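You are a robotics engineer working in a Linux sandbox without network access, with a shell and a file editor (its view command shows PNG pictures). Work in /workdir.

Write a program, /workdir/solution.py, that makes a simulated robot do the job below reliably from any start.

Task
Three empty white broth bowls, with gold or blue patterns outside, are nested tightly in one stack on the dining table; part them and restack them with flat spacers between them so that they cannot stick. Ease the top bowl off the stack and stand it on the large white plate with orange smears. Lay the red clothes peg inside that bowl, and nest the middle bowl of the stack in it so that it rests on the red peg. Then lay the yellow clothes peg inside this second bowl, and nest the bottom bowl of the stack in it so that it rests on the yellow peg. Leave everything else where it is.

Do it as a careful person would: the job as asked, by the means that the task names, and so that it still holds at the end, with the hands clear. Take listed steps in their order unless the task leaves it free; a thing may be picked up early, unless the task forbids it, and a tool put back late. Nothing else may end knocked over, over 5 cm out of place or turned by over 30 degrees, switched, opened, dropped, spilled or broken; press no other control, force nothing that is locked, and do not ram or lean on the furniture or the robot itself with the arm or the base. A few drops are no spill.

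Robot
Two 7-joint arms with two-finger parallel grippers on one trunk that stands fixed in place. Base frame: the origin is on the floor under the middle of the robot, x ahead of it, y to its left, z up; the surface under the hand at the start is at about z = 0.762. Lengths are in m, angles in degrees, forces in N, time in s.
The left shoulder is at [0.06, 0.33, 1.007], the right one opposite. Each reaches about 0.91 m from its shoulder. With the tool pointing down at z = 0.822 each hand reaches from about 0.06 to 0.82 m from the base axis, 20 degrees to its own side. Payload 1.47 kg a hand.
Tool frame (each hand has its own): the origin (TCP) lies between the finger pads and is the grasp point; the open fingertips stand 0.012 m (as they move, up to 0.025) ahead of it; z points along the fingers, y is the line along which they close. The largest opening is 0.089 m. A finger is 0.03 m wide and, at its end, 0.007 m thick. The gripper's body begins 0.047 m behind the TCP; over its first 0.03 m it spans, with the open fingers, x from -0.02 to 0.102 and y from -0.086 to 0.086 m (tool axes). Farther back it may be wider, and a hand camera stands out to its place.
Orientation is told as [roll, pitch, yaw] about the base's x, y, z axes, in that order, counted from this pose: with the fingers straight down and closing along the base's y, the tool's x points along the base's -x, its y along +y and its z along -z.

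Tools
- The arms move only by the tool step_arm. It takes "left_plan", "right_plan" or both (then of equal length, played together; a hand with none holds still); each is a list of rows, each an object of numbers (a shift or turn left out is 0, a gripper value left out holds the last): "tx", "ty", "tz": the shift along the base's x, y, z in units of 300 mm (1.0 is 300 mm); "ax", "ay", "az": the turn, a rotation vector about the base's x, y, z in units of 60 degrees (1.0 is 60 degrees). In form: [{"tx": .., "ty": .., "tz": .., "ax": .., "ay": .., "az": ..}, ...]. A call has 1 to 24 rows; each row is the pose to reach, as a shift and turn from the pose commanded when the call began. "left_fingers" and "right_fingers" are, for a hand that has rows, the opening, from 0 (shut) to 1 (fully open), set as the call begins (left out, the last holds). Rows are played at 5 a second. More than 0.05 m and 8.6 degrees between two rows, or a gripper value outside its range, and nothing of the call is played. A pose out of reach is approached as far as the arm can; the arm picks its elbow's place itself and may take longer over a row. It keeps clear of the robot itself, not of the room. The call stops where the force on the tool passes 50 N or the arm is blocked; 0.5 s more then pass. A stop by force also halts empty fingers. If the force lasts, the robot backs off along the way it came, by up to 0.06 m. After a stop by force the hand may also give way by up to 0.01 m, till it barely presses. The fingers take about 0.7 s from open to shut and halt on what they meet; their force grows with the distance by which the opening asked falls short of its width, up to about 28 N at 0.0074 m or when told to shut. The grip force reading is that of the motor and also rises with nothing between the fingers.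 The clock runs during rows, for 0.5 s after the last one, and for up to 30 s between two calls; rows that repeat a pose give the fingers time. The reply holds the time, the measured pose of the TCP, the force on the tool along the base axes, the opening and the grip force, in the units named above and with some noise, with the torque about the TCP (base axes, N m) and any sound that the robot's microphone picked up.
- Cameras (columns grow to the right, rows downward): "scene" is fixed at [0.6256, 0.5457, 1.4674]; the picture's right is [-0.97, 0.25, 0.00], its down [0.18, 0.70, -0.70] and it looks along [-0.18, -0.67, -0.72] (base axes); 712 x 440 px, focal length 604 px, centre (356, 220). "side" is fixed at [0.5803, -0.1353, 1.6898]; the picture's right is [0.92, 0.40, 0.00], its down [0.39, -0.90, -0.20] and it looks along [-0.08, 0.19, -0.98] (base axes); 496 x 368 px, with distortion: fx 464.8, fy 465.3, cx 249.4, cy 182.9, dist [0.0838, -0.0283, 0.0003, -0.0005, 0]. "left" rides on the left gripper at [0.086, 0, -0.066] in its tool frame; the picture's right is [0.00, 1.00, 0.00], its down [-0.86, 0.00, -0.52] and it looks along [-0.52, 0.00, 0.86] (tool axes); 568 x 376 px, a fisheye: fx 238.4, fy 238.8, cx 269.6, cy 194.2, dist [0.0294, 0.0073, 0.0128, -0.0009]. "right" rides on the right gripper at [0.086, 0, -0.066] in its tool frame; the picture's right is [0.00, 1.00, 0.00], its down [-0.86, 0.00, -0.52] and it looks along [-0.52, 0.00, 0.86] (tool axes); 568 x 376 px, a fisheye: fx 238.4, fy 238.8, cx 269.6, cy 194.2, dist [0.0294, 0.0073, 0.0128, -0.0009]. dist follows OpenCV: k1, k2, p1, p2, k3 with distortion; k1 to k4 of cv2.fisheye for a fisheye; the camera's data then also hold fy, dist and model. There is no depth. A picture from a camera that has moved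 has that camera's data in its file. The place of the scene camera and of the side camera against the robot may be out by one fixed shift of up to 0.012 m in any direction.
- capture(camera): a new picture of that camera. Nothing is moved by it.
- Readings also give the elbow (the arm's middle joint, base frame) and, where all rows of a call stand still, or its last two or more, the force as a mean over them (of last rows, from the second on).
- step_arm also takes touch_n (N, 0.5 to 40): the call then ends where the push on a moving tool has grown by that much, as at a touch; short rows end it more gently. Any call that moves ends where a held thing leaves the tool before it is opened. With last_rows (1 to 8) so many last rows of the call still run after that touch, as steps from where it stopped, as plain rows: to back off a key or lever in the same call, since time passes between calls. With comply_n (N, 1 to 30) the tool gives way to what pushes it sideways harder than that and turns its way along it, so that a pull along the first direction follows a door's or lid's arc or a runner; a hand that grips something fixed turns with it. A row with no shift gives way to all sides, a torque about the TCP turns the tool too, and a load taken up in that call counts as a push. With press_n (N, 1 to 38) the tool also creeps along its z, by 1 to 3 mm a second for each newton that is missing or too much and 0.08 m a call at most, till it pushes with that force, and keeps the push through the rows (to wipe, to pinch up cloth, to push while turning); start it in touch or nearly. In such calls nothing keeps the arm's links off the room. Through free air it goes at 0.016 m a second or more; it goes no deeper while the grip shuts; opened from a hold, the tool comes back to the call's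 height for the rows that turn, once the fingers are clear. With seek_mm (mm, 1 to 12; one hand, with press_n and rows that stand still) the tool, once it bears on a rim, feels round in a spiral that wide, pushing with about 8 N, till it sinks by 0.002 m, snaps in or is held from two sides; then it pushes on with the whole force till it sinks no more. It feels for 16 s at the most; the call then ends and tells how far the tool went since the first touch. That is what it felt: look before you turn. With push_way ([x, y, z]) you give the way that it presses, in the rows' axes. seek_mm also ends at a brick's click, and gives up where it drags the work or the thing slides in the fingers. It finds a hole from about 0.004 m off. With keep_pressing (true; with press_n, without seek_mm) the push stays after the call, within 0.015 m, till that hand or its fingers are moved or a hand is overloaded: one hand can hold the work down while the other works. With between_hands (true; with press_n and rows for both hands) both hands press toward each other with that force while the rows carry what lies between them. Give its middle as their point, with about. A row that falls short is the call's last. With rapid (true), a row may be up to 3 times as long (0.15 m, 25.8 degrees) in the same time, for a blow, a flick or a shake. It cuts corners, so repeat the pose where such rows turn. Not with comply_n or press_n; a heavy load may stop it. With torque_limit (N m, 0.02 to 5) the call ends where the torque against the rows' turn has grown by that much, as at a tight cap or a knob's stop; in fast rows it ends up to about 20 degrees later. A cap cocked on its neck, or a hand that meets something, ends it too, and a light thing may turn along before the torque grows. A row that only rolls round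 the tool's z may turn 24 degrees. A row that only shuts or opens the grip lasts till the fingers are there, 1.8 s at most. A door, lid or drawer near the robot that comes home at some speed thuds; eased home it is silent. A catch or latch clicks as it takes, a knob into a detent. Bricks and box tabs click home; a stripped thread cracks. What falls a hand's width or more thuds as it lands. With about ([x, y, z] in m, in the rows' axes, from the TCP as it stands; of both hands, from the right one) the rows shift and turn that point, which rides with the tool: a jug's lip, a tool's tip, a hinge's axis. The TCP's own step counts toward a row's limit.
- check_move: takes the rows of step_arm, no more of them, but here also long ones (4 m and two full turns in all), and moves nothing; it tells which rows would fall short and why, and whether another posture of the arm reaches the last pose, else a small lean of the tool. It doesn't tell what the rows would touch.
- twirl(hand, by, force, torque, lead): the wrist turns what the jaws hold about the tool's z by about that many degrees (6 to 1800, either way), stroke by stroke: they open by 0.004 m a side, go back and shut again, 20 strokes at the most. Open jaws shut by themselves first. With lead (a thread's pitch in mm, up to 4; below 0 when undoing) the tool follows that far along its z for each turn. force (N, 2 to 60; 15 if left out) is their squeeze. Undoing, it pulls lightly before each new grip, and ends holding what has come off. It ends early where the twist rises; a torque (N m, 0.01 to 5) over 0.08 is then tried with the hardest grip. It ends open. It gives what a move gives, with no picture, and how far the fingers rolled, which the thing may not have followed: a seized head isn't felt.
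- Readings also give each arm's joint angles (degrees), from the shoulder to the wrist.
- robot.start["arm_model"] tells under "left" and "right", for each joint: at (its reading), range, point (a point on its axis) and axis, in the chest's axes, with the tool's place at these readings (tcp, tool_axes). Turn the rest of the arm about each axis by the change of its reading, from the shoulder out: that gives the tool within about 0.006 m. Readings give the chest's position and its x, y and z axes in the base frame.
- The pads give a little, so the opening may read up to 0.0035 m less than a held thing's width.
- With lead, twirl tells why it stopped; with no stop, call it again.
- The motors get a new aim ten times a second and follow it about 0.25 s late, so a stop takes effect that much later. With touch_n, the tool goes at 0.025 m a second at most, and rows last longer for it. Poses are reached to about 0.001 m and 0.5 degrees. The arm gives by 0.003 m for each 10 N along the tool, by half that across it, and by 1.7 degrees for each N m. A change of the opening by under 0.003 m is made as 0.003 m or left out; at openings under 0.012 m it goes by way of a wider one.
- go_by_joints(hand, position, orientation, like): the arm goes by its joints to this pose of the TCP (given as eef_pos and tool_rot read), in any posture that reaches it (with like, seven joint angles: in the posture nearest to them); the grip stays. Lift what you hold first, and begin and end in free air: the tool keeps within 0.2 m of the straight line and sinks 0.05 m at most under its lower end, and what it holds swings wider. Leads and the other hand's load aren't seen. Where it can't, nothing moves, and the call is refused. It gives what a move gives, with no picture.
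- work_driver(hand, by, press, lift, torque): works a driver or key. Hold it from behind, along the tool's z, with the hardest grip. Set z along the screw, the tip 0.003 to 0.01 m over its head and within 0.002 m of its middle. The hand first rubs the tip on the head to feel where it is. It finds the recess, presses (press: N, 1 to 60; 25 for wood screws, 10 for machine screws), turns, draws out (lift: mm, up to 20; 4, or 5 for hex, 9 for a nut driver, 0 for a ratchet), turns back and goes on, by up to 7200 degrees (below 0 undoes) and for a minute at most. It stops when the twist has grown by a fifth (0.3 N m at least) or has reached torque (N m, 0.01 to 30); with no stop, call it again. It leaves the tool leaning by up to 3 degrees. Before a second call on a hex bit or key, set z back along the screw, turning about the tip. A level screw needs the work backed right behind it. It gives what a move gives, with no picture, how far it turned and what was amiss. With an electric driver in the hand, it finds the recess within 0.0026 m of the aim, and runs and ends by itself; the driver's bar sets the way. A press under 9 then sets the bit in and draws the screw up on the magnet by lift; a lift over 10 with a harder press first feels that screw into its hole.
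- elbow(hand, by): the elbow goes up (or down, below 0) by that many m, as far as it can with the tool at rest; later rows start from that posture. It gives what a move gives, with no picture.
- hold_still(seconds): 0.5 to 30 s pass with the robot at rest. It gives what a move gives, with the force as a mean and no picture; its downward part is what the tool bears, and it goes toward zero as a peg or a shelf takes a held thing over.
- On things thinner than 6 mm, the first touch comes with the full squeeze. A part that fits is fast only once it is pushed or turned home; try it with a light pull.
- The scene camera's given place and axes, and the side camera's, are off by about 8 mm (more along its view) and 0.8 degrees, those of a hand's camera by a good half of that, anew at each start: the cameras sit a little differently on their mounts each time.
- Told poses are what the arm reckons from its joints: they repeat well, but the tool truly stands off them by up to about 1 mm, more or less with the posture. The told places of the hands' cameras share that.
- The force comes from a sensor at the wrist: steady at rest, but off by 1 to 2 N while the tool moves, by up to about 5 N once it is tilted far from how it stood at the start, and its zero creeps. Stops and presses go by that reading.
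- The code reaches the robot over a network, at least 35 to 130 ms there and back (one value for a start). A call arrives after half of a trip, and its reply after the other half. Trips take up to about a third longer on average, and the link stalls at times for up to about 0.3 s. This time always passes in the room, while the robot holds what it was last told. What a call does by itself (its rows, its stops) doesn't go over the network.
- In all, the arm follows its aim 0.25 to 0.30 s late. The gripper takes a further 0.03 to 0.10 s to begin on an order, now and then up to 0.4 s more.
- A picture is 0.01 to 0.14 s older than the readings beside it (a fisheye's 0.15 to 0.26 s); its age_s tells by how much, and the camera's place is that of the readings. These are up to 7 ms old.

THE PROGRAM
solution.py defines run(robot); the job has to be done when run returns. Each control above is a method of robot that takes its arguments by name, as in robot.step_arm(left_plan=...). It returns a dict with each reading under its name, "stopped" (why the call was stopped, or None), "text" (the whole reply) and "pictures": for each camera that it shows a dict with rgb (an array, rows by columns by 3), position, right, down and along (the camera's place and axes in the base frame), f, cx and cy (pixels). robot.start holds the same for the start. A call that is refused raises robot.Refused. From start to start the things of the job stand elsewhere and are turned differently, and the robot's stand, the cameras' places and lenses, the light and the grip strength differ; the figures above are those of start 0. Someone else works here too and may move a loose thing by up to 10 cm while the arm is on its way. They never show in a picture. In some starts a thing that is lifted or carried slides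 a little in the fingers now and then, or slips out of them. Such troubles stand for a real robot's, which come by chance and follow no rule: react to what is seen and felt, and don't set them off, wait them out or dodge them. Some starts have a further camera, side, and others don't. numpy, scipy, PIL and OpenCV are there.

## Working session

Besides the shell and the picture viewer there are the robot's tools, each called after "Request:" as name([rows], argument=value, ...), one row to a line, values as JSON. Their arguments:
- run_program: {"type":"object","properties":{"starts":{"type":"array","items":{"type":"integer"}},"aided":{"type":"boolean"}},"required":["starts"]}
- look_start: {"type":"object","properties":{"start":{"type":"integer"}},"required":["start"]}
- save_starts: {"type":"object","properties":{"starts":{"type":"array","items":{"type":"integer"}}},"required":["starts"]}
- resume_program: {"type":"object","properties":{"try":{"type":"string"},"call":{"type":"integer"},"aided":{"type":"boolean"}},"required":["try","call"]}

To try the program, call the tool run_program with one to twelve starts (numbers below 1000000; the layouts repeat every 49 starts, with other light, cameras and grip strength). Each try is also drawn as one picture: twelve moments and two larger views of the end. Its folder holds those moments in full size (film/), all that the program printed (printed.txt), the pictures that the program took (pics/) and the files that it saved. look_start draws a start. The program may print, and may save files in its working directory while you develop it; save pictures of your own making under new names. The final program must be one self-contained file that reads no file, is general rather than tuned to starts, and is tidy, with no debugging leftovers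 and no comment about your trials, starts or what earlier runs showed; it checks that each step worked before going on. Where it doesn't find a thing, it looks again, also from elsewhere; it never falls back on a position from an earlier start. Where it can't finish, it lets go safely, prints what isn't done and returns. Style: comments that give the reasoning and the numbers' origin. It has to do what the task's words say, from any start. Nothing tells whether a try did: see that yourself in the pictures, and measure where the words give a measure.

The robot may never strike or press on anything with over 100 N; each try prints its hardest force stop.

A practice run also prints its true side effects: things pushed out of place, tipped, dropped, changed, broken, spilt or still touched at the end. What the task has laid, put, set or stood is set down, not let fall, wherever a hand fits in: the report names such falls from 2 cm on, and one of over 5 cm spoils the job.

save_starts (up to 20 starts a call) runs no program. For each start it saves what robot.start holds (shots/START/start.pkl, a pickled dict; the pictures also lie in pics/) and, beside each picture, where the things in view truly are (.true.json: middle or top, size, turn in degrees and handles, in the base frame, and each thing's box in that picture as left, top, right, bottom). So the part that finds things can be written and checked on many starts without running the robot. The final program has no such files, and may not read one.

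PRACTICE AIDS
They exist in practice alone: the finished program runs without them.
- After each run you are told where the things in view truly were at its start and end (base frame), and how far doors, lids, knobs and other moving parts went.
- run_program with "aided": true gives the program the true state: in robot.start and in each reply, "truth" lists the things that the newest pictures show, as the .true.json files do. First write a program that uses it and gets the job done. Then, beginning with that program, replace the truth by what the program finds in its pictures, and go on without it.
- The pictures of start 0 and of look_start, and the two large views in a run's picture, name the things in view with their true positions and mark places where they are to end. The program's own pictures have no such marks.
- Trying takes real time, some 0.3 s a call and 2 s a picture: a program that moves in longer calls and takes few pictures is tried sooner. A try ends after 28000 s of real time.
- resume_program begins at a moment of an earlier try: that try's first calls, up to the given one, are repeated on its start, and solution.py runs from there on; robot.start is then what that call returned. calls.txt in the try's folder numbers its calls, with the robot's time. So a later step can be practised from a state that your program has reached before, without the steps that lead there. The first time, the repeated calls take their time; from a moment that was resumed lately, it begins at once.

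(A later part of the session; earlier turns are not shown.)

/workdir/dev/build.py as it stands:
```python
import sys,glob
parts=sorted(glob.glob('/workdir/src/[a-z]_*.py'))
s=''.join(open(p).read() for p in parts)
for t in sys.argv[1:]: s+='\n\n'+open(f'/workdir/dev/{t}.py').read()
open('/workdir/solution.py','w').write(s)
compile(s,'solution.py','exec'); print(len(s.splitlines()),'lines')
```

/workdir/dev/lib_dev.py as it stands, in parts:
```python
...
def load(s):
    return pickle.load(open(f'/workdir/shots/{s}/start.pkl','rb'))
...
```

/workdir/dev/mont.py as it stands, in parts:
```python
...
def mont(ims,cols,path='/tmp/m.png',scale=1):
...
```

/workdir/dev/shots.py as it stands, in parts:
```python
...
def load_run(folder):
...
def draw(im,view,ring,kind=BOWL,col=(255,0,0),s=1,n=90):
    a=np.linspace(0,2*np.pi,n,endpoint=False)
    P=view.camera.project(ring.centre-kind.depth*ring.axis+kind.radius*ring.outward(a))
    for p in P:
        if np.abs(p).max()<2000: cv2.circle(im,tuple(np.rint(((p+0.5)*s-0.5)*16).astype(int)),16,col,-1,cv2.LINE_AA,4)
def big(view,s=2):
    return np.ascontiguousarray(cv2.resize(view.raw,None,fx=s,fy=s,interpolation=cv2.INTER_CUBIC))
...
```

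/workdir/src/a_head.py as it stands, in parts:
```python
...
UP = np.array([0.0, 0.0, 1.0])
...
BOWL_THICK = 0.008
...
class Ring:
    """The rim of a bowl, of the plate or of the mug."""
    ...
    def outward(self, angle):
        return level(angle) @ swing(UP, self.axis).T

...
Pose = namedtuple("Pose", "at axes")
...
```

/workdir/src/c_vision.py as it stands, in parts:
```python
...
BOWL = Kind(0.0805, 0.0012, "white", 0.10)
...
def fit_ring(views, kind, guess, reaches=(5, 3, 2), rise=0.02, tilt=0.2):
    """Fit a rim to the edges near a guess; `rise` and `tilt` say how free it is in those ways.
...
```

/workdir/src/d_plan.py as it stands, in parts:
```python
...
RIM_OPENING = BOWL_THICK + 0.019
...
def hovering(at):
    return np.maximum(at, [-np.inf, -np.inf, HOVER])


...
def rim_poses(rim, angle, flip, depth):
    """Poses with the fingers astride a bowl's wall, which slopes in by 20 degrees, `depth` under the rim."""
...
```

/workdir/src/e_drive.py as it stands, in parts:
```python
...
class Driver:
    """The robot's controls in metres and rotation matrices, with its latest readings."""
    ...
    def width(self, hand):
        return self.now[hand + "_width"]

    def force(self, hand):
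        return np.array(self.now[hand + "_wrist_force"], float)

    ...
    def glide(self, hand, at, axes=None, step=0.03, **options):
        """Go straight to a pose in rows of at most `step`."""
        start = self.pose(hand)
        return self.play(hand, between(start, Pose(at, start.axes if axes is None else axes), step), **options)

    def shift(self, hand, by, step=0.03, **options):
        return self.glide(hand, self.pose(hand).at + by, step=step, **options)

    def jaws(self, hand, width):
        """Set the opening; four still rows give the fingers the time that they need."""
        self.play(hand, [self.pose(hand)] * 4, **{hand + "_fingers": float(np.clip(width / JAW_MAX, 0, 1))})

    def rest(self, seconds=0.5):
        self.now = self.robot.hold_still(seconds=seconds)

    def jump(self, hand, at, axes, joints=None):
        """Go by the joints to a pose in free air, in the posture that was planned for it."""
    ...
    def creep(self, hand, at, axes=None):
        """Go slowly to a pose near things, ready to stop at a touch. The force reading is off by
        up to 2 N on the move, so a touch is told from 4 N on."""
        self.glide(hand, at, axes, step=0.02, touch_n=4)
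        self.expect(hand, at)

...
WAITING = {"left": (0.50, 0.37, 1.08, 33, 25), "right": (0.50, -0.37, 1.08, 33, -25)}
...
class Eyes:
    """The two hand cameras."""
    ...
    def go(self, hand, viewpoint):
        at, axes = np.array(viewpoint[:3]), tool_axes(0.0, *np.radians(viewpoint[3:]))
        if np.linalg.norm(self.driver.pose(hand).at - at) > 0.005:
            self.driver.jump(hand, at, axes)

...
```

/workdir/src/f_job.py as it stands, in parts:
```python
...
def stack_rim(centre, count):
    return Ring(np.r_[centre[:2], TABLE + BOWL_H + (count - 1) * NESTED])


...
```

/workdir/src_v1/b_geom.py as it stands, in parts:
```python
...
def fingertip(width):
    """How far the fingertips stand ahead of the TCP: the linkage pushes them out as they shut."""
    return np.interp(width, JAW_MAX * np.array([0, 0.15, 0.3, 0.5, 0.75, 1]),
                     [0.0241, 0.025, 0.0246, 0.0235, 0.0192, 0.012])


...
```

```bash
cd /workdir && cut -c1-200 runs/014_start4/log.txt | grep -v "^       [ry]" | sed 's/ plate e.*|/ |/' | cut -c1-180 | head -120
```

```text
  28 SCENE #0+6 e[1.1,0.5,-0.8]t0.2/0 | B[590,-120,821]t0 B[590,-120,810]t0 B[590,-120,798]t0 P[921,188,766]h58t0 P[480,10,766]h0t0 L[610,105,771] M[753,20
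  28 MOVE BOWL step 0
       plan r c1.1 cl24 lean20 w27 at[591,-201,871] -90.0 (np.int64(1), 0.009)
  47   fit #6 e[0.2,1.5,-0.1]t0.6/0 s0.70 v0.89
  51   fit #7 e[-0.3,1.0,-0.2]t0.8/0 s0.74 v0.86
  58   taken w 0.008 F [ 0.  -0.1 -2.7]
  59   fit #8 e[0.1,1.3,0.3]t0.7/0 s0.72 v0.77
  59   fit #8 e[0.0,1.3,0.3]t0.7/0 s0.74 v0.77
       to r c0.0 cl21 lean20 w27 at[612,24,854]
  65   carried z 0.9513 w 0.008 B[613,105,899]t1 B[590,-119,810]t0 B[590,-119,798]t0 P[921,188,766]h58t0 P[480,10,766]h0t0 L[610,105,771] M[753,207,815]
  66   fit #9 e[-1.1,1.3,0.0]t0.2/1 s0.90 v0.77
  68   fit #10 e[1.2,1.3,0.4]t0.1/0 s1.00 v1.32
  74   fit #11 e[-0.9,1.1,-0.4]t0.3/1 s0.94 v0.78
  78   touch -1.1 F [ 0.   0.4 -1.9] w 0.0075
 108 SCENE #12+6 e[1.5,0.4,-0.9]t0.6/0 e[1.6,1.3,0.7]t0.3/0 | B[612,105,802]t0 B[590,-119,810]t0 B[590,-119,798]t0 P[921,188,766]h58t0 P[480,10,766]h0t0 L[
 108 MOVE PEG step 1
       slide l c9.4 cl5 lean56 w50 at[902,178,810] [0,-15,0]
 153   touch -0.4 F [0.5 0.4 1. ] w 0.0495
 155   slid B[612,105,802]t0 B[590,-119,810]t0 B[590,-119,798]t0 P[920,176,766]h60t0 P[480,10,766]h0t0 L[610,105,771] M[753,207,815]
 183 SCENE #18+6 e[1.4,0.2,-0.9]t0.6/0 e[1.4,1.2,0.8]t0.3/0 | B[612,105,802]t0 B[590,-119,810]t0 B[590,-119,798]t0 P[919,176,766]h60t0 P[480,10,766]h0t0 L[
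 183 MOVE PEG step 1
       slide l c8.5 cl5 lean48 w50 at[910,167,810] [-15,-15,0]
 223   touch -0.4 F [0.6 0.4 0.7] w 0.05
 225   slid B[612,105,802]t0 B[590,-119,810]t0 B[590,-119,798]t0 P[905,165,766]h62t0 P[480,10,766]h0t0 L[610,105,771] M[753,207,815]
 255 SCENE #24+6 e[1.3,0.5,-0.9]t0.6/0 e[1.3,1.3,0.7]t0.2/0 | B[612,105,802]t0 B[590,-119,810]t0 B[590,-119,798]t0 P[904,165,766]h62t0 P[480,10,766]h0t0 L[
 255 MOVE PEG step 1
       slide l c4.0 cl11 lean52 w0 at[885,133,799] [-45,-45,0]
 296   touch -0.9 F [0.1 0.4 0.6] w 0.0
 299   slid B[612,105,802]t0 B[590,-119,810]t0 B[590,-119,798]t0 P[864,124,766]h62t0 P[480,10,766]h0t0 L[610,105,771] M[753,207,815]
 328 SCENE #30+6 e[1.4,0.4,-0.8]t0.6/0 e[1.5,1.1,0.6]t0.3/0 | B[612,105,802]t0 B[590,-119,810]t0 B[590,-119,798]t0 P[864,124,766]h62t0 P[480,10,766]h0t0 L[
 328 MOVE PEG step 1
       slide l c0.6 cl19 lean48 w0 at[853,105,799] [-15,-15,0]
 365   touch -0.8 F [0.3 0.3 0.8] w 0.0
 367   slid B[612,105,802]t0 B[590,-119,810]t0 B[590,-119,798]t0 P[850,111,766]h62t0 P[480,10,766]h0t0 L[610,105,771] M[753,207,815]
 395 SCENE #36+6 e[1.3,0.3,-1.0]t0.5/0 e[1.3,1.2,0.6]t0.3/0 | B[612,105,802]t0 B[590,-119,810]t0 B[590,-119,798]t0 P[849,111,766]h62t0 P[480,10,766]h0t0 L[
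 395 MOVE PEG step 1
       pinch l c6.2 cl12 lean52 w44 at[834,92,789] h32 l52 a-14
 422   touch 0.5 F [0.3 0.  0.6] w 0.044
 424   taken w 0.0145 B[612,105,802]t0 B[590,-119,810]t0 B[590,-119,798]t0 P[861,110,767]h33t3 P[480,10,766]h0t0 L[610,105,771] M[753,207,815]
       to l c3.6 cl24 lean52 w24 at[658,264,789]
 431   carried z 0.9169 w 0.0145 B[612,105,802]t0 B[590,-119,810]t0 B[590,-119,798]t0 P[686,248,892]h152t3 P[480,10,766]h0t0 L[610,105,771] M[753,207,815]
 433   ! left [658,264,874] [ 0.2  0.  -0.2] stopped in row 3 (left hand): the force on the tool changed by as much as was asked; the commanded p [] B[612,105,802]t0 B[590,-119,810
 433 TROUBLE the left hand didn't get where it was sent (stopped in row 3 (left hand): the force on the tool changed by as much as was asked; the commanded pose now lies on the row
       to l c6.2 cl12 lean52 w44 at[834,92,791]
 439   carried z 0.9149 w 0.014 B[612,105,802]t0 B[590,-119,810]t0 B[590,-119,798]t0 P[861,109,901]h33t28 P[480,10,766]h0t0 L[610,105,771] M[753,207,815]
 446   touch 5.2 F [0.2 0.  0.3] w 0.014
 478 SCENE #42+6 e[1.4,0.3,-0.9]t0.6/0 e[1.4,1.2,0.7]t0.2/0 | B[612,105,802]t0 B[590,-119,810]t0 B[590,-119,798]t0 P[860,110,766]h32t0 P[480,10,766]h0t0 L[
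 478 MOVE PEG step 1
       pinch l c4.6 cl14 lean52 w36 at[834,93,789] h32 l52 a-21
 504   touch 0.6 F [0.2 0.1 0.6] w 0.0355
 507   taken w 0.014 B[612,105,802]t0 B[590,-119,810]t0 B[590,-119,798]t0 P[860,110,767]h33t0 P[480,10,766]h0t0 L[610,105,771] M[753,207,815]
       to l c3.6 cl24 lean52 w24 at[652,267,789]
 513   carried z 0.9174 w 0.014 B[612,105,802]t0 B[590,-119,810]t0 B[590,-119,798]t0 P[679,252,894]h152t0 P[480,10,766]h0t0 L[610,105,771] M[753,207,815]
 516   ! left [653,267,871] [ 0.4  0.  -0.3] stopped in row 3 (left hand): the force on the tool changed by as much as was asked; the commanded p [] B[612,105,802]t0 B[590,-119,810
 516 TROUBLE the left hand didn't get where it was sent (stopped in row 3 (left hand): the force on the tool changed by as much as was asked; the commanded pose now lies on the row
       to l c4.6 cl14 lean52 w36 at[834,93,791]
 521   carried z 0.9135 w 0.014 B[612,105,802]t0 B[590,-119,810]t0 B[590,-119,798]t0 P[859,109,900]h33t26 P[480,10,766]h0t0 L[610,105,771] M[754,206,815]
 528   touch 5.1 F [0.4 0.  0.4] w 0.014
 561 SCENE #48+6 e[1.4,0.2,-0.8]t0.5/0 e[1.4,1.1,0.7]t0.2/0 | B[612,105,802]t0 B[590,-119,810]t0 B[590,-119,798]t0 P[860,110,766]h32t0 P[480,10,766]h0t0 L[
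 561 MOVE PEG step 1
       pinch l c4.6 cl14 lean52 w36 at[834,93,789] h32 l52 a-21
 583   touch 0.7 F [ 0.4 -0.3  0.6] w 0.0355
 586   taken w 0.014 B[612,105,802]t0 B[590,-119,810]t0 B[590,-119,798]t0 P[860,110,767]h32t0 P[480,10,766]h0t0 L[610,105,771] M[754,206,815]
       to l c3.6 cl24 lean52 w24 at[652,267,789]
 592   carried z 0.918 w 0.014 B[612,105,802]t0 B[590,-119,810]t0 B[590,-119,798]t0 P[679,253,893]h151t1 P[480,10,766]h0t0 L[610,105,771] M[754,206,815]
 599   touch 6.9 F [ 0.5 -0.3  0.3] w 0.014
 630 SCENE #54+6 e[1.5,0.3,-1.0]t0.6/0 e[1.5,1.4,0.9]t0.4/0 | B[612,105,802]t0 B[590,-119,810]t0 B[590,-119,798]t0 P[678,254,766]h152t0 P[480,10,766]h0t0 L
 630 MOVE PEG step 1
       pinch l c0.9 cl22 lean12 w48 at[669,260,790] h137 l-12 a7
 653   touch 0.7 F [0.3 0.  0.8] w 0.0475
 655   taken w 0.014 B[612,105,802]t0 B[590,-119,810]t0 B[590,-119,798]t0 P[678,252,767]h137t2 P[480,10,766]h0t0 L[610,105,771] M[753,206,815]
       to l c0.6 cl18 lean6 w24 at[609,114,810]
 660   carried z 0.9131 w 0.014 B[612,105,802]t0 B[590,-119,810]t0 B[590,-119,798]t0 P[614,106,887]h117t6 P[480,10,766]h0t0 L[610,105,771] M[753,206,815]
 662   fit #61 e[2.2,-2.0,0.9]t0.2/0 s0.92 v1.81
 669   touch 1.9 F [-0.1  0.3  0.3] w 0.014
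 702 SCENE #62+6 e[1.6,0.4,-0.8]t0.6/0 e[1.7,1.1,0.6]t0.4/0 | B[612,105,802]t0 B[590,-119,810]t0 B[590,-119,798]t0 P[613,106,784]h117t4 P[480,10,766]h0t0 L
 702 MOVE BOWL step 2
       plan r c1.1 cl24 lean21 w27 at[591,-201,860] -90.0 (np.int64(1), 0.009)
 719   fit #68 e[-0.0,1.4,-0.8]t0.9/0 s0.89 v0.89
 723   fit #69 e[-0.3,0.5,-0.3]t1.1/0 s0.82 v0.87
 730   taken w 0.008 F [ 1.1 -0.3 -2.4]
 731   fit #70 e[-0.5,1.7,0.3]t0.6/1 s0.92 v0.78
       to r c0.0 cl24 lean20 w27 at[614,23,877]
 738   carried z 0.9406 w 0.008 B[612,105,802]t0 B[614,104,887]t1 B[590,-120,798]t0 P[613,106,784]h117t4 P[480,10,766]h0t0 L[610,105,771] M[753,206,815]
 739   fit #71 e[-0.4,1.2,0.3]t0.5/1 s0.94 v0.77
 740   fit #72 e[0.6,1.5,0.2]t0.4/0 s0.79 v1.00
 745   fit #73 e[-0.7,1.4,0.2]t0.3/1 s0.94 v0.77
 749   touch -0.6 F [ 1.  0. -2.] w 0.008
 780 SCENE #74+6 e[1.3,1.3,-0.1]t0.2/0 e[0.9,1.8,-0.5]t3.0/3 | B[612,105,802]t0 B[611,104,825]t3 B[590,-120,798]t0 P[613,105,784]h117t3 P[480,10,766]h0t0 L
 780 MOVE PEG step 3
       pinch l c0.2 cl17 lean4 w40 at[477,11,788] h352 l4 a0
 800   touch 0.6 F [0.  0.  0.7] w 0.0395
 803   taken w 0.014 B[612,105,802]t0 B[611,104,825]t3 B[590,-120,798]t0 P[613,105,784]h117t3 P[480,12,767]h172t2 L[610,105,771] M[753,206,815]
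       to l c0.2 cl16 lean4 w24 at[609,105,827]
 808   carried z 0.904 w 0.014 B[612,105,802]t0 B[611,104,825]t3 B[590,-120,798]t0 P[613,105,784]h117t3 P[612,105,881]h12t2 L[610,105,771] M[753,206,815]
 810   fit #81 e[-1.0,-0.1,-0.2]t3.3/3 s0.97 v1.73
 816   touch 2.1 F [0.1 0.  1.2] w 0.014
 848 SCENE #82+6 e[1.3,1.4,-0.1]t0.2/0 e[0.9,1.9,-0.6]t3.1/3 | B[612,105,802]t0 B[611,104,825]t3 B[590,-120,798]t0 P[614,105,784]h117t3 P[611,105,806]h12t2
 848 MOVE BOWL step 4
       plan r c1.1 cl24 lean20 w27 at[591,-199,843] -90.0 (np.int64(1), 0.015)
 867   fit #88 e[-58.0,60.8,-1.2]t1.7/0 s0.14 v0.89
 867 TROUBLE the bowl is no longer where it was seen | B[612,105,802]t0 B[611,104,825]t3 B[645,-177,798]t0 P[614,105,784]h117t3 P[611,105,806]h12t2 L[610,105,771] M[753,206,815]
 895 SCENE #89+6 e[1.5,1.1,0.1]t0.0/0 e[0.9,1.7,-0.6]t3.1/3 | B[612,105,802]t0 B[611,104,825]t3 B[645,-177,798]t0 P[614,105,784]h117t3 P[611,105,806]h12t2 
 895 MOVE BOWL step 4
       plan r c1.2 cl24 lean20 w27 at[646,-256,844] -90.0 (np.int64(1), 0.015)
 912   fit #95 e[-1.5,2.5,-1.0]t3.2/0 s0.33 v0.89
 912 TROUBLE the bowl is no longer where it was seen | B[612,105,802]t0 B[611,104,825]t3 B[645,-177,798]t0 P[614,105,784]h117t3 P[611,105,806]h12t2 L[610,105,771] M[753,206,815]
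 941 SCENE #96+6 e[1.3,1.2,0.1]t0.1/0 e[0.9,1.8,-0.5]t3.1/3 | B[612,105,802]t0 B[611,104,825]t3 B[645,-177,798]t0 P[614,105,784]h117t3 P[611,105,806]h12t2 
 941 MOVE BOWL step 4
       plan r c1.2 cl24 lean20 w27 at[646,-256,844] -90.0 (np.int64(1), 0.015)
 961   fit #102 e[-1.4,3.2,-0.8]t3.7/0 s0.37 v0.89
 961 TROUBLE the bowl is no longer where it was seen | B[612,105,802]t0 B[611,104,825]t3 B[645,-177,798]t0 P[614,105,784]h117t3 P[611,105,806]h12t2 L[610,105,771] M[753,206,815]
 991 SCENE #103+6 e[1.3,1.2,0.1]t0.0/0 e[0.9,1.8,-0.7]t2.8/3 | B[612,105,802]t0 B[611,104,825]t3 B[645,-177,798]t0 P[614,105,784]h117t3 P[611,105,806]h12t2
 991 MOVE BOWL step 4
       plan r c1.2 cl24 lean20 w27 at[646,-256,844] -90.0 (np.int64(1), 0.015)
1006   fit #109 e[-1.5,3.1,-1.1]t3.9/0 s0.33 v0.90
1006 TROUBLE the bowl is no longer where it was seen | B[612,105,802]t0 B[611,104,825]t3 B[645,-177,798]t0 P[614,105,784]h117t3 P[611,105,806]h12t2 L[610,105,771] M[753,206,815]
1033 SCENE #110+6 e[1.4,1.2,0.2]t0.1/0 e[0.8,1.9,-0.8]t2.8/3 | B[612,105,802]t0 B[611,104,825]t3 B[645,-177,798]t0 P[614,105,784]h117t3 P[611,105,806]h12t2
1033 MOVE BOWL step 4
       plan r c1.2 cl24 lean20 w27 at[646,-256,844] -90.0 (np.int64(1), 0.015)
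```

```bash
cd /workdir && cat > /tmp/a.py <<'EOF'
import sys; sys.path.insert(0,'/workdir/dev')
from shots import *
ims=[]
for run,k in (('014_start4',95),('014_start13',6),('014_start47',7),('014_start22',39)):
    D,view,n=load_run('runs/'+run)
    v=view(k); s=2; im=big(v,s)
    B=[t for t in v.truth if t['name']=='broth bowl']; B=max([b for b in B if b['centre'][1]<-0.08],key=lambda b:b['centre'][2])
    r=Ring(np.array(B['centre'])+0.0365*UP)
    f,sup,_=fit_ring([v],BOWL,r,(9,5,3,2),0.002,0.02); print(1000*(f.centre-r.centre),np.degrees(f.axis),sup,B)
    draw(im,v,f,s=s,n=180,col=(0,160,0))
    draw(im,v,r,s=s,n=90); ims.append(im[100:700,100:800])
mont(ims,2)
EOF
python /tmp/a.py
```

```text
[ 0.18  1.52 -1.18] [ 2.82 -1.61 57.2 ] 0.3 {'name': 'broth bowl', 'centre': [0.645, -0.177, 0.798], 'size': [0.16, 0.152, 0.073], 'yaw': -89.0, 'tilt': 0, 'foot_top_z': [0.762, 0.835]}
[-1.    0.09 -0.04] [ 0.09 -0.33 57.29] 0.5836611639095258 {'name': 'broth bowl', 'centre': [0.54, -0.12, 0.821], 'size': [0.16, 0.152, 0.073], 'yaw': -90.0, 'tilt': 0, 'foot_top_z': [0.784, 0.857]}
[-0.64 -0.26 -0.48] [ 0.55 -0.65 57.29] 0.7487344862539556 {'name': 'broth bowl', 'centre': [0.39, -0.12, 0.821], 'size': [0.16, 0.152, 0.073], 'yaw': -90.0, 'tilt': 0, 'foot_top_z': [0.784, 0.857]}
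[-0.5   0.85 -0.43] [ 0.84 -0.6  57.29] 0.8181818181818182 {'name': 'broth bowl', 'centre': [0.547, -0.147, 0.81], 'size': [0.16, 0.152, 0.073], 'yaw': -138.0, 'tilt': 0, 'foot_top_z': [0.772, 0.847]}
```

View /tmp/m.png

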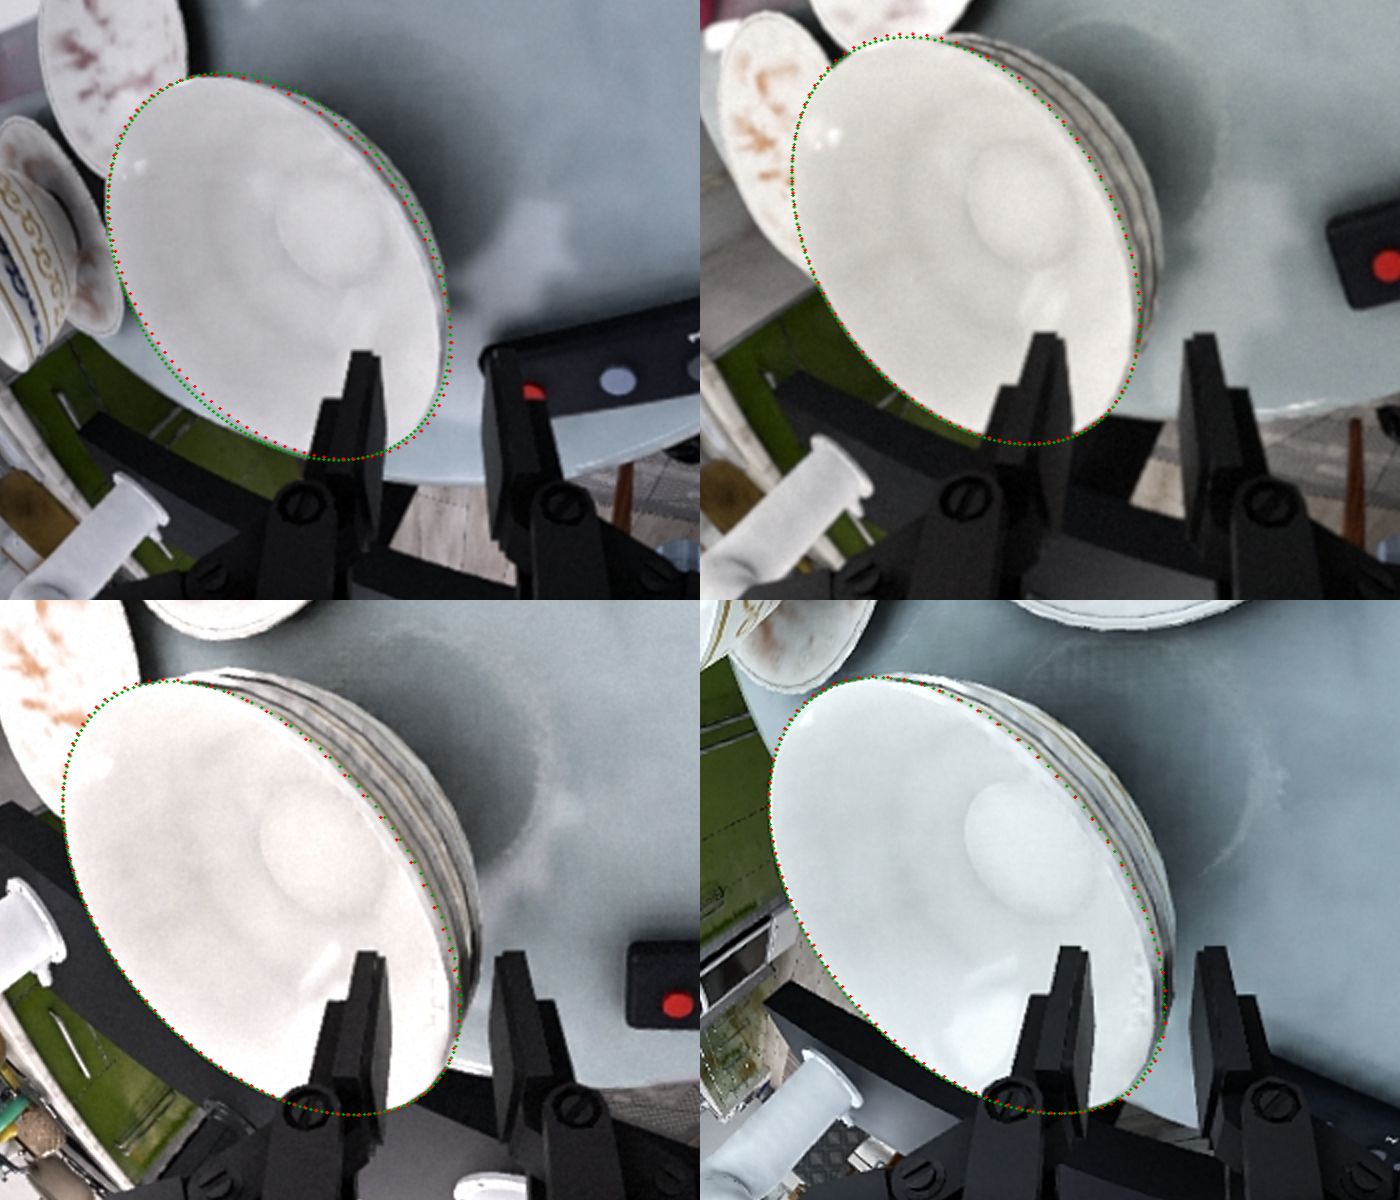

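```bash
cd /workdir && cat > dev/e5.py <<'EOF'
def run(robot):
    d=Driver(robot); h='right'; e=Eyes(d); e.go('left',WAITING['left'])
    def top():
        B=[t for t in d.now['truth'] if t['name']=='broth bowl']; B.sort(key=lambda b:-b['centre'][2]); return B
    first=True
    for ang,depth in [(a,0.009) for a in (-90,-82.5,-75,-67.5,-60,-52.5,-45,-97.5,-105,-112.5,-120)]+[(-75,0.007),(-75,0.011)]:
        B=top(); rim=stack_rim(np.array(B[0]['centre']),3)
        at,axes=rim_poses(rim,np.radians(ang),1,depth)
        if first: d.jump(h,hovering(at),axes); d.jaws(h,RIM_OPENING); first=False
        d.glide(h,at-0.03*axes[:,2],axes); d.creep(h,at,axes); d.rest(); f0=d.force(h)
        d.jaws(h,0); w1=d.width(h); f1=d.force(h)-f0; d.rest(); w2=d.width(h)
        d.shift(h,0.012*UP,step=0.003); d.rest(); B2=top()
        print(ang,depth,'yaw',B[0]['yaw'],'w',w1,w2,d.width(h),'gf',d.now[h+'_grasp_force'],'F',np.round(f1,1),np.round(d.force(h)-f0,1),[(b['centre'],b['yaw'],b['tilt']) for b in B2[:2]])
        d.shift(h,-0.012*UP,step=0.003); d.jaws(h,RIM_OPENING); d.shift(h,-0.03*axes[:,2])
EOF
python dev/build.py e5
```

```text
1660 lines
```

Request:
run_program(starts=[3], aided=true)

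```text
start 3: the program ran to its end; ended at 198 s after 133 calls; force stops 0; side effects: none; picture: runs/015_start3/film.png
truly, at the start (base frame, m): broth bowl middle [0.54, -0.12, 0.821], turned -90.0 degrees; plate middle [0.56, 0.105, 0.771], turned -90.0 degrees; clothes peg middle [0.721, 0.091, 0.766], turned -129.0 degrees; broth bowl middle [0.54, -0.12, 0.81], turned -90.0 degrees; clothes peg middle [0.434, 0.053, 0.766], turned -9.0 degrees; broth bowl middle [0.54, -0.12, 0.798], turned -90.0 degrees; remote power button middle [0.536, -0.28, 0.781], slid to -0.0 (shut 0.0, open 0.002); remote channel button middle [0.555, -0.316, 0.781], slid to -0.0 (shut 0.0, open 0.002); remote number one button middle [0.57, -0.348, 0.781], slid to -0.0 (shut 0.0, open 0.002); remote control middle [0.565, -0.335, 0.77], turned 28.0 degrees; remote number two button middle [0.58, -0.367, 0.781], slid to -0.0 (shut 0.0, open 0.002); remote number three button middle [0.589, -0.386, 0.781], slid to -0.0 (shut 0.0, open 0.002); mug middle [0.703, 0.207, 0.815], turned -80.0 degrees
truly, at the end (base frame, m): broth bowl middle [0.544, -0.133, 0.821], turned -93.0 degrees; plate middle [0.56, 0.105, 0.771], turned -90.0 degrees; clothes peg middle [0.721, 0.091, 0.766], turned -129.0 degrees; broth bowl middle [0.544, -0.133, 0.81], turned -93.0 degrees; clothes peg middle [0.434, 0.053, 0.766], turned -9.0 degrees; broth bowl middle [0.544, -0.133, 0.798], turned -93.0 degrees; remote power button middle [0.536, -0.28, 0.781], slid to -0.0 (shut 0.0, open 0.002); remote channel button middle [0.555, -0.316, 0.781], slid to -0.0 (shut 0.0, open 0.002); remote control middle [0.565, -0.335, 0.77], turned 28.0 degrees; remote number one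 button middle [0.57, -0.348, 0.781], slid to -0.0 (shut 0.0, open 0.002); remote number two button middle [0.58, -0.367, 0.781], slid to -0.0 (shut 0.0, open 0.002); remote number three button middle [0.589, -0.386, 0.781], slid to -0.0 (shut 0.0, open 0.002); teaspoon middle [0.73, -0.119, 0.765], turned -20.0 degrees; saucer middle [0.685, -0.035, 0.771], turned -90.0 degrees; mug middle [0.703, 0.207, 0.815], turned -80.0 degrees; baursak middle [0.91, -0.06, 0.78], turned -51.0 degrees
truly, parts that move: remote power button slides from 0 (shut) to 2 (open) mm: -0 at the start, -0 to -0 on the way, -0 at the end; remote channel button slides from 0 (shut) to 2 (open) mm: -0 at the start, -0 to -0 on the way, -0 at the end; remote number one button slides from 0 (shut) to 2 (open) mm: -0 at the start, -0 to -0 on the way, -0 at the end; remote number two button slides from 0 (shut) to 2 (open) mm: -0 at the start, -0 to -0 on the way, -0 at the end; remote number three button slides from 0 (shut) to 2 (open) mm: -0 at the start, -0 to -0 on the way, -0 at the end
-90 0.009 yaw -90.0 w 0.0078 0.0078 0.0078 gf 27.3 F [ 0.9 -0.6  0.2] [-0.1  0.  -2.9] [([0.539, -0.12, 0.832], -90.0, 0), ([0.54, -0.12, 0.81], -90.0, 0)]
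-82.5 0.009 yaw -90.0 w 0.0056 0.0056 0.0059 gf 26.4 F [-2.1  1.2 -0.2] [-0.1  0.  -3.2] [([0.545, -0.12, 0.833], -94.0, 2), ([0.544, -0.119, 0.81], -94.0, 0)]
-75 0.009 yaw -94.0 w 0.0033 0.0033 0.0037 gf 25.0 F [0.9 0.7 0. ] [ 0.   0.  -2.7] [([0.544, -0.123, 0.826], -93.0, 6), ([0.544, -0.119, 0.81], -93.0, 0)]
-67.5 0.009 yaw -93.0 w 0.0037 0.0037 0.0041 gf 25.3 F [-0.1  2.2 -0.1] [-0.3  0.2 -2.9] [([0.539, -0.123, 0.83], -87.0, 3), ([0.537, -0.122, 0.81], -87.0, 0)]
-60 0.009 yaw -87.0 w 0.0052 0.0052 0.0052 gf 25.6 F [-0.4  1.9  0. ] [-0.1  0.1 -2.8] [([0.535, -0.126, 0.833], -83.0, 2), ([0.533, -0.125, 0.81], -82.0, 0)]
-52.5 0.009 yaw -82.0 w 0.0067 0.0067 0.0067 gf 26.5 F [0.3 1.2 0. ] [ 0.1  0.1 -2.8] [([0.533, -0.126, 0.835], -81.0, 2), ([0.532, -0.126, 0.81], -81.0, 0)]
-45 0.009 yaw -81.0 w 0.0078 0.0078 0.0078 gf 27.0 F [-0.9 -0.3  0. ] [ 0.   0.  -2.8] [([0.534, -0.125, 0.834], -82.0, 0), ([0.532, -0.125, 0.81], -82.0, 0)]
-97.5 0.009 yaw -81.0 w 0.0033 0.0033 0.0033 gf 24.6 F [ 0.   0.2 -0.1] [-0.1  0.1 -2.8] [([0.531, -0.127, 0.833], -80.0, 1), ([0.531, -0.126, 0.81], -80.0, 1)]
-105 0.009 yaw -80.0 w 0.003 0.003 0.0037 gf 24.9 F [-1.   2.1 -0.1] [ 0.1  0.1 -2.8] [([0.536, -0.132, 0.825], -86.0, 5), ([0.537, -0.128, 0.81], -87.0, 1)]
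-112.5 0.009 yaw -86.0 w 0.0044 0.0048 0.0048 gf 26.0 F [-1.3  1.5 -0.1] [ 0.   0.2 -3. ] [([0.542, -0.133, 0.829], -91.0, 3), ([0.542, -0.131, 0.81], -92.0, 0)]
-120 0.009 yaw -91.0 w 0.0059 0.0059 0.0059 gf 26.6 F [-1.3  1.2  0.2] [ 0.  -0.1 -2.8] [([0.545, -0.133, 0.833], -94.0, 2), ([0.545, -0.133, 0.81], -95.0, 0)]
-75 0.007 yaw -95.0 w 0.003 0.003 0.0037 gf 24.7 F [ 0.8  1.  -0.3] [ 0.5 -0.1 -2. ] [([0.545, -0.138, 0.824], -93.0, 6), ([0.544, -0.133, 0.81], -93.0, 0)]
-75 0.011 yaw -93.0 w 0.0033 0.0033 0.0033 gf 24.0 F [ 0.5  0.2 -0.1] [ 0.2  0.1 -2.9] [([0.544, -0.134, 0.833], -93.0, 1), ([0.544, -0.133, 0.81], -93.0, 0)]
```

```bash
cd /workdir && cat > /tmp/a.py <<'EOF'
import pickle,glob
for f in sorted(glob.glob('runs/01[34]*/shots.pkl')):
    D=pickle.load(open(f,'rb'))
    print(f,[(h[0],v['now'][h+'_width'],v['now'][h+'_grasp_force']) for v in D['views'] for h in ('left','right') if v['now'][h+'_width']<0.02 and v['hand']==h][::3])
EOF
python /tmp/a.py; grep -rhoE "gf ?[0-9.]+|grasp_force[^,]*" runs/00*/printed.txt runs/01[01]*/printed.txt 2>/dev/null | sort | uniq -c | sort -k2 | tail -20; grep -l "" runs/00*/printed.txt | head -40 | xargs wc -c | tail -30
```

```text
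runs/013_start1/shots.pkl [('r', 0.0077, 28.7), ('l', 0.0141, 28.0), ('r', 0.0079, 27.8)]
runs/013_start3/shots.pkl [('r', 0.0078, 27.1), ('l', 0.0141, 26.5), ('r', 0.0078, 27.1), ('r', 0.0059, 26.6)]
runs/014_start13/shots.pkl [('r', 0.0076, 27.8), ('l', 0.0141, 27.4), ('r', 0.0076, 27.3), ('r', 0.0076, 27.4)]
runs/014_start22/shots.pkl [('r', 0.0055, 27.8), ('l', 0.0139, 27.8)]
runs/014_start4/shots.pkl [('r', 0.008, 21.9), ('l', 0.014, 21.7), ('r', 0.008, 21.7)]
runs/014_start47/shots.pkl []
      2 grasp_force'
      1 grasp_force: 0.0
      2 grasp_force: 0.1
      1 grasp_force: 22.6
11967 runs/004_start0/printed.txt
 9030 runs/005_start0/printed.txt
 1253 runs/006_start19/printed.txt
12336 runs/007_start0/printed.txt
    5 runs/008_start13/printed.txt
    5 runs/008_start131/printed.txt
    5 runs/008_start33/printed.txt
    5 runs/008_start47/printed.txt
    5 runs/008_start82/printed.txt
34611 total
```

```bash
cd /workdir && cat > dev/e5.py <<'EOF'
def rp(rim, angle, depth, slope, r):
    out, slope = rim.outward(angle), np.radians(slope)
    z = -np.cos(slope) * rim.axis - np.sin(slope) * out
    y = (np.cos(slope) * out - np.sin(slope) * rim.axis)
    at = rim.centre + r * out + (depth - fingertip(BOWL_THICK)) * z
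    return Pose(at, np.stack([np.cross(y, z), y, z], -1))
def run(robot):
    d=Driver(robot); h='right'; e=Eyes(d); e.go('left',WAITING['left'])
    def top():
        B=[t for t in d.now['truth'] if t['name']=='broth bowl']; B.sort(key=lambda b:-b['centre'][2]); return B
    first=True
    for rel,depth,slope in [(r,dd,20) for dd in (0.0105,0.012,0.0135) for r in (18,0,9,-9)]+[(r,0.0115,s) for s in (14,26) for r in (18,0,9)]:
        B=top(); rim=stack_rim(np.array(B[0]['centre']),3)
        at,axes=rp(rim,np.radians(B[0]['yaw']+rel),depth,slope,0.0755)
        if first: d.jump(h,hovering(at),axes); d.jaws(h,RIM_OPENING); first=False
        d.glide(h,at-0.03*axes[:,2],axes); d.glide(h,at,axes,step=0.01); d.rest(); f0=d.force(h)
        d.jaws(h,0); w1=d.width(h); f1=d.force(h)-f0; B1=top()
        d.shift(h,0.02*UP,step=0.003); d.rest(); B2=top(); f2=d.force(h)-f0
        print(rel,depth,slope,'w',w1,d.width(h),'F',np.round(f1,1),round(f2[2],1),'moved',np.rint(1000*(np.array(B1[0]['centre'])-B[0]['centre'])),'up',[(round(1000*(b['centre'][2]-a['centre'][2])),b['tilt']) for a,b in zip(B,B2)])
        d.shift(h,-0.02*UP,step=0.003); d.jaws(h,RIM_OPENING); d.shift(h,-0.03*axes[:,2])
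EOF
python dev/build.py e5
```

```text
1666 lines
```

Request:
run_program(starts=[4], aided=true)

```text
start 4: the program ran to its end; ended at 322 s after 165 calls; force stops 0; side effects: none; picture: runs/016_start4/film.png
truly, at the start (base frame, m): broth bowl middle [0.59, -0.12, 0.821], turned -90.0 degrees; plate middle [0.61, 0.105, 0.771], turned -90.0 degrees; clothes peg middle [0.921, 0.188, 0.766], turned -32.0 degrees; broth bowl middle [0.59, -0.12, 0.81], turned -90.0 degrees; clothes peg middle [0.48, 0.01, 0.766], turned -90.0 degrees; broth bowl middle [0.59, -0.12, 0.798], turned -90.0 degrees; remote power button middle [0.586, -0.28, 0.781], slid to -0.0 (shut 0.0, open 0.002); remote channel button middle [0.605, -0.316, 0.781], slid to -0.0 (shut 0.0, open 0.002); remote control middle [0.615, -0.335, 0.77], turned 28.0 degrees; remote number one button middle [0.62, -0.348, 0.781], slid to -0.0 (shut 0.0, open 0.002); remote number two button middle [0.63, -0.367, 0.781], slid to -0.0 (shut 0.0, open 0.002); remote number three button middle [0.639, -0.386, 0.781], slid to -0.0 (shut 0.0, open 0.002); mug middle [0.753, 0.207, 0.815], turned -80.0 degrees; saucer middle [0.735, -0.035, 0.771], turned -90.0 degrees; teaspoon middle [0.78, -0.119, 0.765], turned -20.0 degrees
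truly, at the end (base frame, m): broth bowl middle [0.601, -0.092, 0.821], turned -99.0 degrees; plate middle [0.61, 0.105, 0.771], turned -90.0 degrees; clothes peg middle [0.921, 0.188, 0.766], turned -32.0 degrees; broth bowl middle [0.601, -0.092, 0.81], turned -99.0 degrees; clothes peg middle [0.48, 0.01, 0.766], turned -90.0 degrees; broth bowl middle [0.601, -0.092, 0.798], turned -98.0 degrees; remote power button middle [0.586, -0.28, 0.781], slid to -0.0 (shut 0.0, open 0.002); remote channel button middle [0.605, -0.316, 0.781], slid to -0.0 (shut 0.0, open 0.002); remote control middle [0.615, -0.335, 0.77], turned 28.0 degrees; remote number one button middle [0.62, -0.348, 0.781], slid to -0.0 (shut 0.0, open 0.002); remote number two button middle [0.63, -0.367, 0.781], slid to -0.0 (shut 0.0, open 0.002); remote number three button middle [0.639, -0.386, 0.781], slid to -0.0 (shut 0.0, open 0.002); teaspoon middle [0.78, -0.119, 0.765], turned -20.0 degrees; saucer middle [0.735, -0.035, 0.771], turned -90.0 degrees; baursak middle [0.96, -0.06, 0.78], turned -51.0 degrees; mug middle [0.753, 0.207, 0.815], turned -80.0 degrees
truly, parts that move: remote power button slides from 0 (shut) to 2 (open) mm: -0 at the start, -0 to -0 on the way, -0 at the end; remote channel button slides from 0 (shut) to 2 (open) mm: -0 at the start, -0 to -0 on the way, -0 at the end; remote number one button slides from 0 (shut) to 2 (open) mm: -0 at the start, -0 to -0 on the way, -0 at the end; remote number two button slides from 0 (shut) to 2 (open) mm: -0 at the start, -0 to -0 on the way, -0 at the end; remote number three button slides from 0 (shut) to 2 (open) mm: -0 at the start, -0 to -0 on the way, -0 at the end
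18 0.0105 20 w 0.0032 0.0035 F [ 0.3 -0.5 -0.4] -2.9 moved [0. 0. 0.] up [(15, 4), (0, 0), (0, 0)]
0 0.0105 20 w 0.0075 0.008 F [ 0.3 -0.7 -0.2] -2.8 moved [0. 1. 0.] up [(18, 1), (0, 0), (0, 0)]
9 0.0105 20 w 0.0053 0.0053 F [-2.2  1.5 -0.3] -3.3 moved [5. 1. 0.] up [(17, 2), (0, 1), (0, 0)]
-9 0.0105 20 w 0.0035 0.004 F [0.8 1.5 0.5] -2.6 moved [-7.  2.  0.] up [(15, 4), (0, 1), (0, 0)]
18 0.012 20 w 0.006 0.006 F [ 0.4 -1.3 -2.9] -4.6 moved [0. 1. 2.] up [(22, 1), (5, 12), (1, 0)]
0 0.012 20 w 0.0107 0.0107 F [-0.5 -1.1 -3. ] -3.9 moved [1. 2. 0.] up [(20, 0), (5, 11), (1, 0)]
9 0.012 20 w 0.0085 0.0088 F [-1.5  0.3 -2.5] -3.6 moved [4. 2. 0.] up [(18, 2), (5, 11), (0, 0)]
-9 0.012 20 w 0.0073 0.0075 F [ 1.3  0.3 -2.3] -3.8 moved [-6.  2.  0.] up [(17, 2), (5, 12), (0, 0)]
18 0.0135 20 w 0.006 0.0065 F [-0.5 -1.2 -4.4] -3.9 moved [-1.  1.  2.] up [(22, 1), (5, 12), (0, 0)]
0 0.0135 20 w 0.0107 0.0112 F [-0.4 -1.  -3.2] -4.7 moved [0. 2. 0.] up [(20, 0), (5, 11), (1, 1)]
9 0.0135 20 w 0.0075 0.0085 F [-1.4  0.4 -3.3] -4.0 moved [5. 2. 0.] up [(17, 2), (5, 12), (0, 0)]
-9 0.0135 20 w 0.0075 0.0085 F [ 1.  -0.3 -2.6] -4.5 moved [-5.  2.  0.] up [(18, 2), (5, 12), (0, 0)]
18 0.0115 14 w 0.0055 0.006 F [-1.1  0.9 -0.7] -4.1 moved [ 1. -1.  0.] up [(15, 5), (5, 12), (0, 0)]
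0 0.0115 14 w 0.0107 0.0107 F [-0.3 -0.1 -0.7] -3.5 moved [0. 1. 0.] up [(13, 6), (5, 12), (0, 0)]
9 0.0115 14 w 0.0075 0.008 F [-1.4  0.5 -1.9] -4.6 moved [5. 1. 0.] up [(12, 7), (5, 12), (1, 0)]
18 0.0115 26 w 0.006 0.0065 F [ 0.  -0.7 -4.1] -3.7 moved [-1.  3. 10.] up [(30, 7), (6, 13), (1, 1)]
0 0.0115 26 w 0.0107 0.0112 F [-0.4 -1.  -4.2] -4.0 moved [ 1.  5. 10.] up [(30, 6), (5, 11), (1, 0)]
9 0.0115 26 w 0.0075 0.0075 F [-0.9  1.5 -3.1] -3.5 moved [7. 4. 8.] up [(26, 4), (5, 11), (0, 0)]
```

```bash
cd /workdir && python - <<'EOF'
s=open('dev/e5.py').read()
a=s.index("    for rel,depth,slope in")
s=s[:a]+'''    for rel,depth,slope in [(r,dd,20) for dd in (0.0095,0.008,0.0065) for r in (0,9,18,14)]:
        B=top(); rim=stack_rim(np.array(B[0]['centre']),3)
        at,axes=rp(rim,np.radians(B[0]['yaw']+rel),depth,slope,0.0755)
        if first: d.jump(h,hovering(at),axes); d.jaws(h,RIM_OPENING); first=False
        d.glide(h,at-0.03*axes[:,2],axes); d.glide(h,at,axes,step=0.01); d.rest(); f0=d.force(h)
        d.jaws(h,0); w1=d.width(h); f1=d.force(h)-f0; B1=top(); out=[]
        d.shift(h,0.02*UP,step=0.003); d.rest(); B2=top(); f2=d.force(h)-f0
        out.append((round(1000*(B2[0]['centre'][2]-B[0]['centre'][2]))-20,B2[0]['tilt'],d.width(h)))
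        for k in range(2):
            for m in ([0,0,0.04],[0,0.012,0],[0,-0.024,0],[0,0.012,0],[0,0,-0.04]): d.shift(h,np.array(m),step=0.015)
            d.rest(3); B2=top()
            out.append((round(1000*(B2[0]['centre'][2]-B[0]['centre'][2]))-20,B2[0]['tilt'],d.width(h)))
        print(rel,depth,'w',w1,'F',np.round(f1,1),round(f2[2],1),out)
        d.shift(h,-0.02*UP,step=0.003); d.jaws(h,RIM_OPENING); d.shift(h,-0.03*axes[:,2])
'''
open('dev/e5.py','w').write(s)
EOF
python dev/build.py e5
```

```text
1671 lines
```

Request:
run_program(starts=[4], aided=true)

```text
start 4: the program ran to its end; ended at 403 s after 255 calls; force stops 0; side effects: none; picture: runs/017_start4/film.png
truly, at the start (base frame, m): broth bowl middle [0.59, -0.12, 0.821], turned -90.0 degrees; plate middle [0.61, 0.105, 0.771], turned -90.0 degrees; clothes peg middle [0.921, 0.188, 0.766], turned -32.0 degrees; broth bowl middle [0.59, -0.12, 0.81], turned -90.0 degrees; clothes peg middle [0.48, 0.01, 0.766], turned -90.0 degrees; broth bowl middle [0.59, -0.12, 0.798], turned -90.0 degrees; remote power button middle [0.586, -0.28, 0.781], slid to -0.0 (shut 0.0, open 0.002); remote channel button middle [0.605, -0.316, 0.781], slid to -0.0 (shut 0.0, open 0.002); remote control middle [0.615, -0.335, 0.77], turned 28.0 degrees; remote number one button middle [0.62, -0.348, 0.781], slid to -0.0 (shut 0.0, open 0.002); remote number two button middle [0.63, -0.367, 0.781], slid to -0.0 (shut 0.0, open 0.002); remote number three button middle [0.639, -0.386, 0.781], slid to -0.0 (shut 0.0, open 0.002); mug middle [0.753, 0.207, 0.815], turned -80.0 degrees; saucer middle [0.735, -0.035, 0.771], turned -90.0 degrees; teaspoon middle [0.78, -0.119, 0.765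], turned -20.0 degrees
truly, at the end (base frame, m): broth bowl middle [0.61, -0.134, 0.821], turned -111.0 degrees; plate middle [0.61, 0.105, 0.771], turned -90.0 degrees; clothes peg middle [0.921, 0.188, 0.766], turned -32.0 degrees; broth bowl middle [0.61, -0.134, 0.81], turned -111.0 degrees; clothes peg middle [0.48, 0.01, 0.766], turned -90.0 degrees; broth bowl middle [0.61, -0.134, 0.798], turned -111.0 degrees; remote power button middle [0.586, -0.28, 0.781], slid to -0.0 (shut 0.0, open 0.002); remote channel button middle [0.605, -0.316, 0.781], slid to -0.0 (shut 0.0, open 0.002); remote control middle [0.615, -0.335, 0.77], turned 28.0 degrees; remote number one button middle [0.62, -0.348, 0.781], slid to -0.0 (shut 0.0, open 0.002); remote number two button middle [0.63, -0.367, 0.781], slid to -0.0 (shut 0.0, open 0.002); remote number three button middle [0.639, -0.386, 0.781], slid to -0.0 (shut 0.0, open 0.002); teaspoon middle [0.78, -0.119, 0.765], turned -20.0 degrees; saucer middle [0.735, -0.035, 0.771], turned -90.0 degrees; mug middle [0.753, 0.207, 0.815], turned -80.0 degrees; baursak middle [0.96, -0.06, 0.78], turned -51.0 degrees
truly, parts that move: remote power button slides from 0 (shut) to 2 (open) mm: -0 at the start, -0 to -0 on the way, -0 at the end; remote channel button slides from 0 (shut) to 2 (open) mm: -0 at the start, -0 to -0 on the way, -0 at the end; remote number one button slides from 0 (shut) to 2 (open) mm: -0 at the start, -0 to -0 on the way, -0 at the end; remote number two button slides from 0 (shut) to 2 (open) mm: -0 at the start, -0 to -0 on the way, -0 at the end; remote number three button slides from 0 (shut) to 2 (open) mm: -0 at the start, -0 to -0 on the way, -0 at the end
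0 0.0095 w 0.0075 F [ 0.6  0.  -0.1] -2.5 [(-1, 0, 0.0075), (0, 0, 0.008), (-1, 0, 0.008)]
9 0.0095 w 0.0053 F [-1.8  0.6 -0.1] -2.8 [(-5, 4, 0.0055), (-6, 4, 0.0055), (-5, 4, 0.0055)]
18 0.0095 w 0.0032 F [0.  1.8 0.4] -2.5 [(-2, 2, 0.0035), (-7, 5, 0.004), (-7, 5, 0.004)]
14 0.0095 w 0.0032 F [-1.6  1.2  0. ] -2.6 [(-11, 9, 0.0045), (-14, 11, 0.0045), (-14, 11, 0.0047)]
0 0.008 w 0.0075 F [0.5 0.5 0. ] -2.6 [(1, 0, 0.0075), (0, 0, 0.0075), (0, 1, 0.008)]
9 0.008 w 0.0047 F [-1.5  1.4 -0.1] -2.8 [(-4, 4, 0.0053), (-4, 4, 0.0053), (-5, 4, 0.0053)]
18 0.008 w 0.0032 F [0.1 1.  0. ] -2.7 [(-14, 12, 0.0045), (-15, 12, 0.0047), (-15, 12, 0.0045)]
14 0.008 w 0.0032 F [-2.3  1.3  0.5] -2.8 [(-14, 12, 0.0045), (-15, 12, 0.0045), (-15, 12, 0.0045)]
0 0.0065 w 0.0075 F [ 2.1 -0.3  0.1] -2.4 [(-2, 2, 0.008), (-2, 3, 0.008), (-2, 3, 0.008)]
9 0.0065 w 0.0055 F [-1.   1.3 -0.1] -2.7 [(-3, 3, 0.0055), (-2, 4, 0.0055), (-2, 4, 0.0055)]
18 0.0065 w 0.0032 F [ 0.3  1.4 -0.1] -1.5 [(-15, 12, 0.004), (-15, 11, 0.0032), (-20, 1, 0.0)]
14 0.0065 w 0.0027 F [-1.1  1.7  1.1] -1.6 [(-15, 11, 0.0035), (-20, 1, 0.0), (-20, 1, 0.0)]
```

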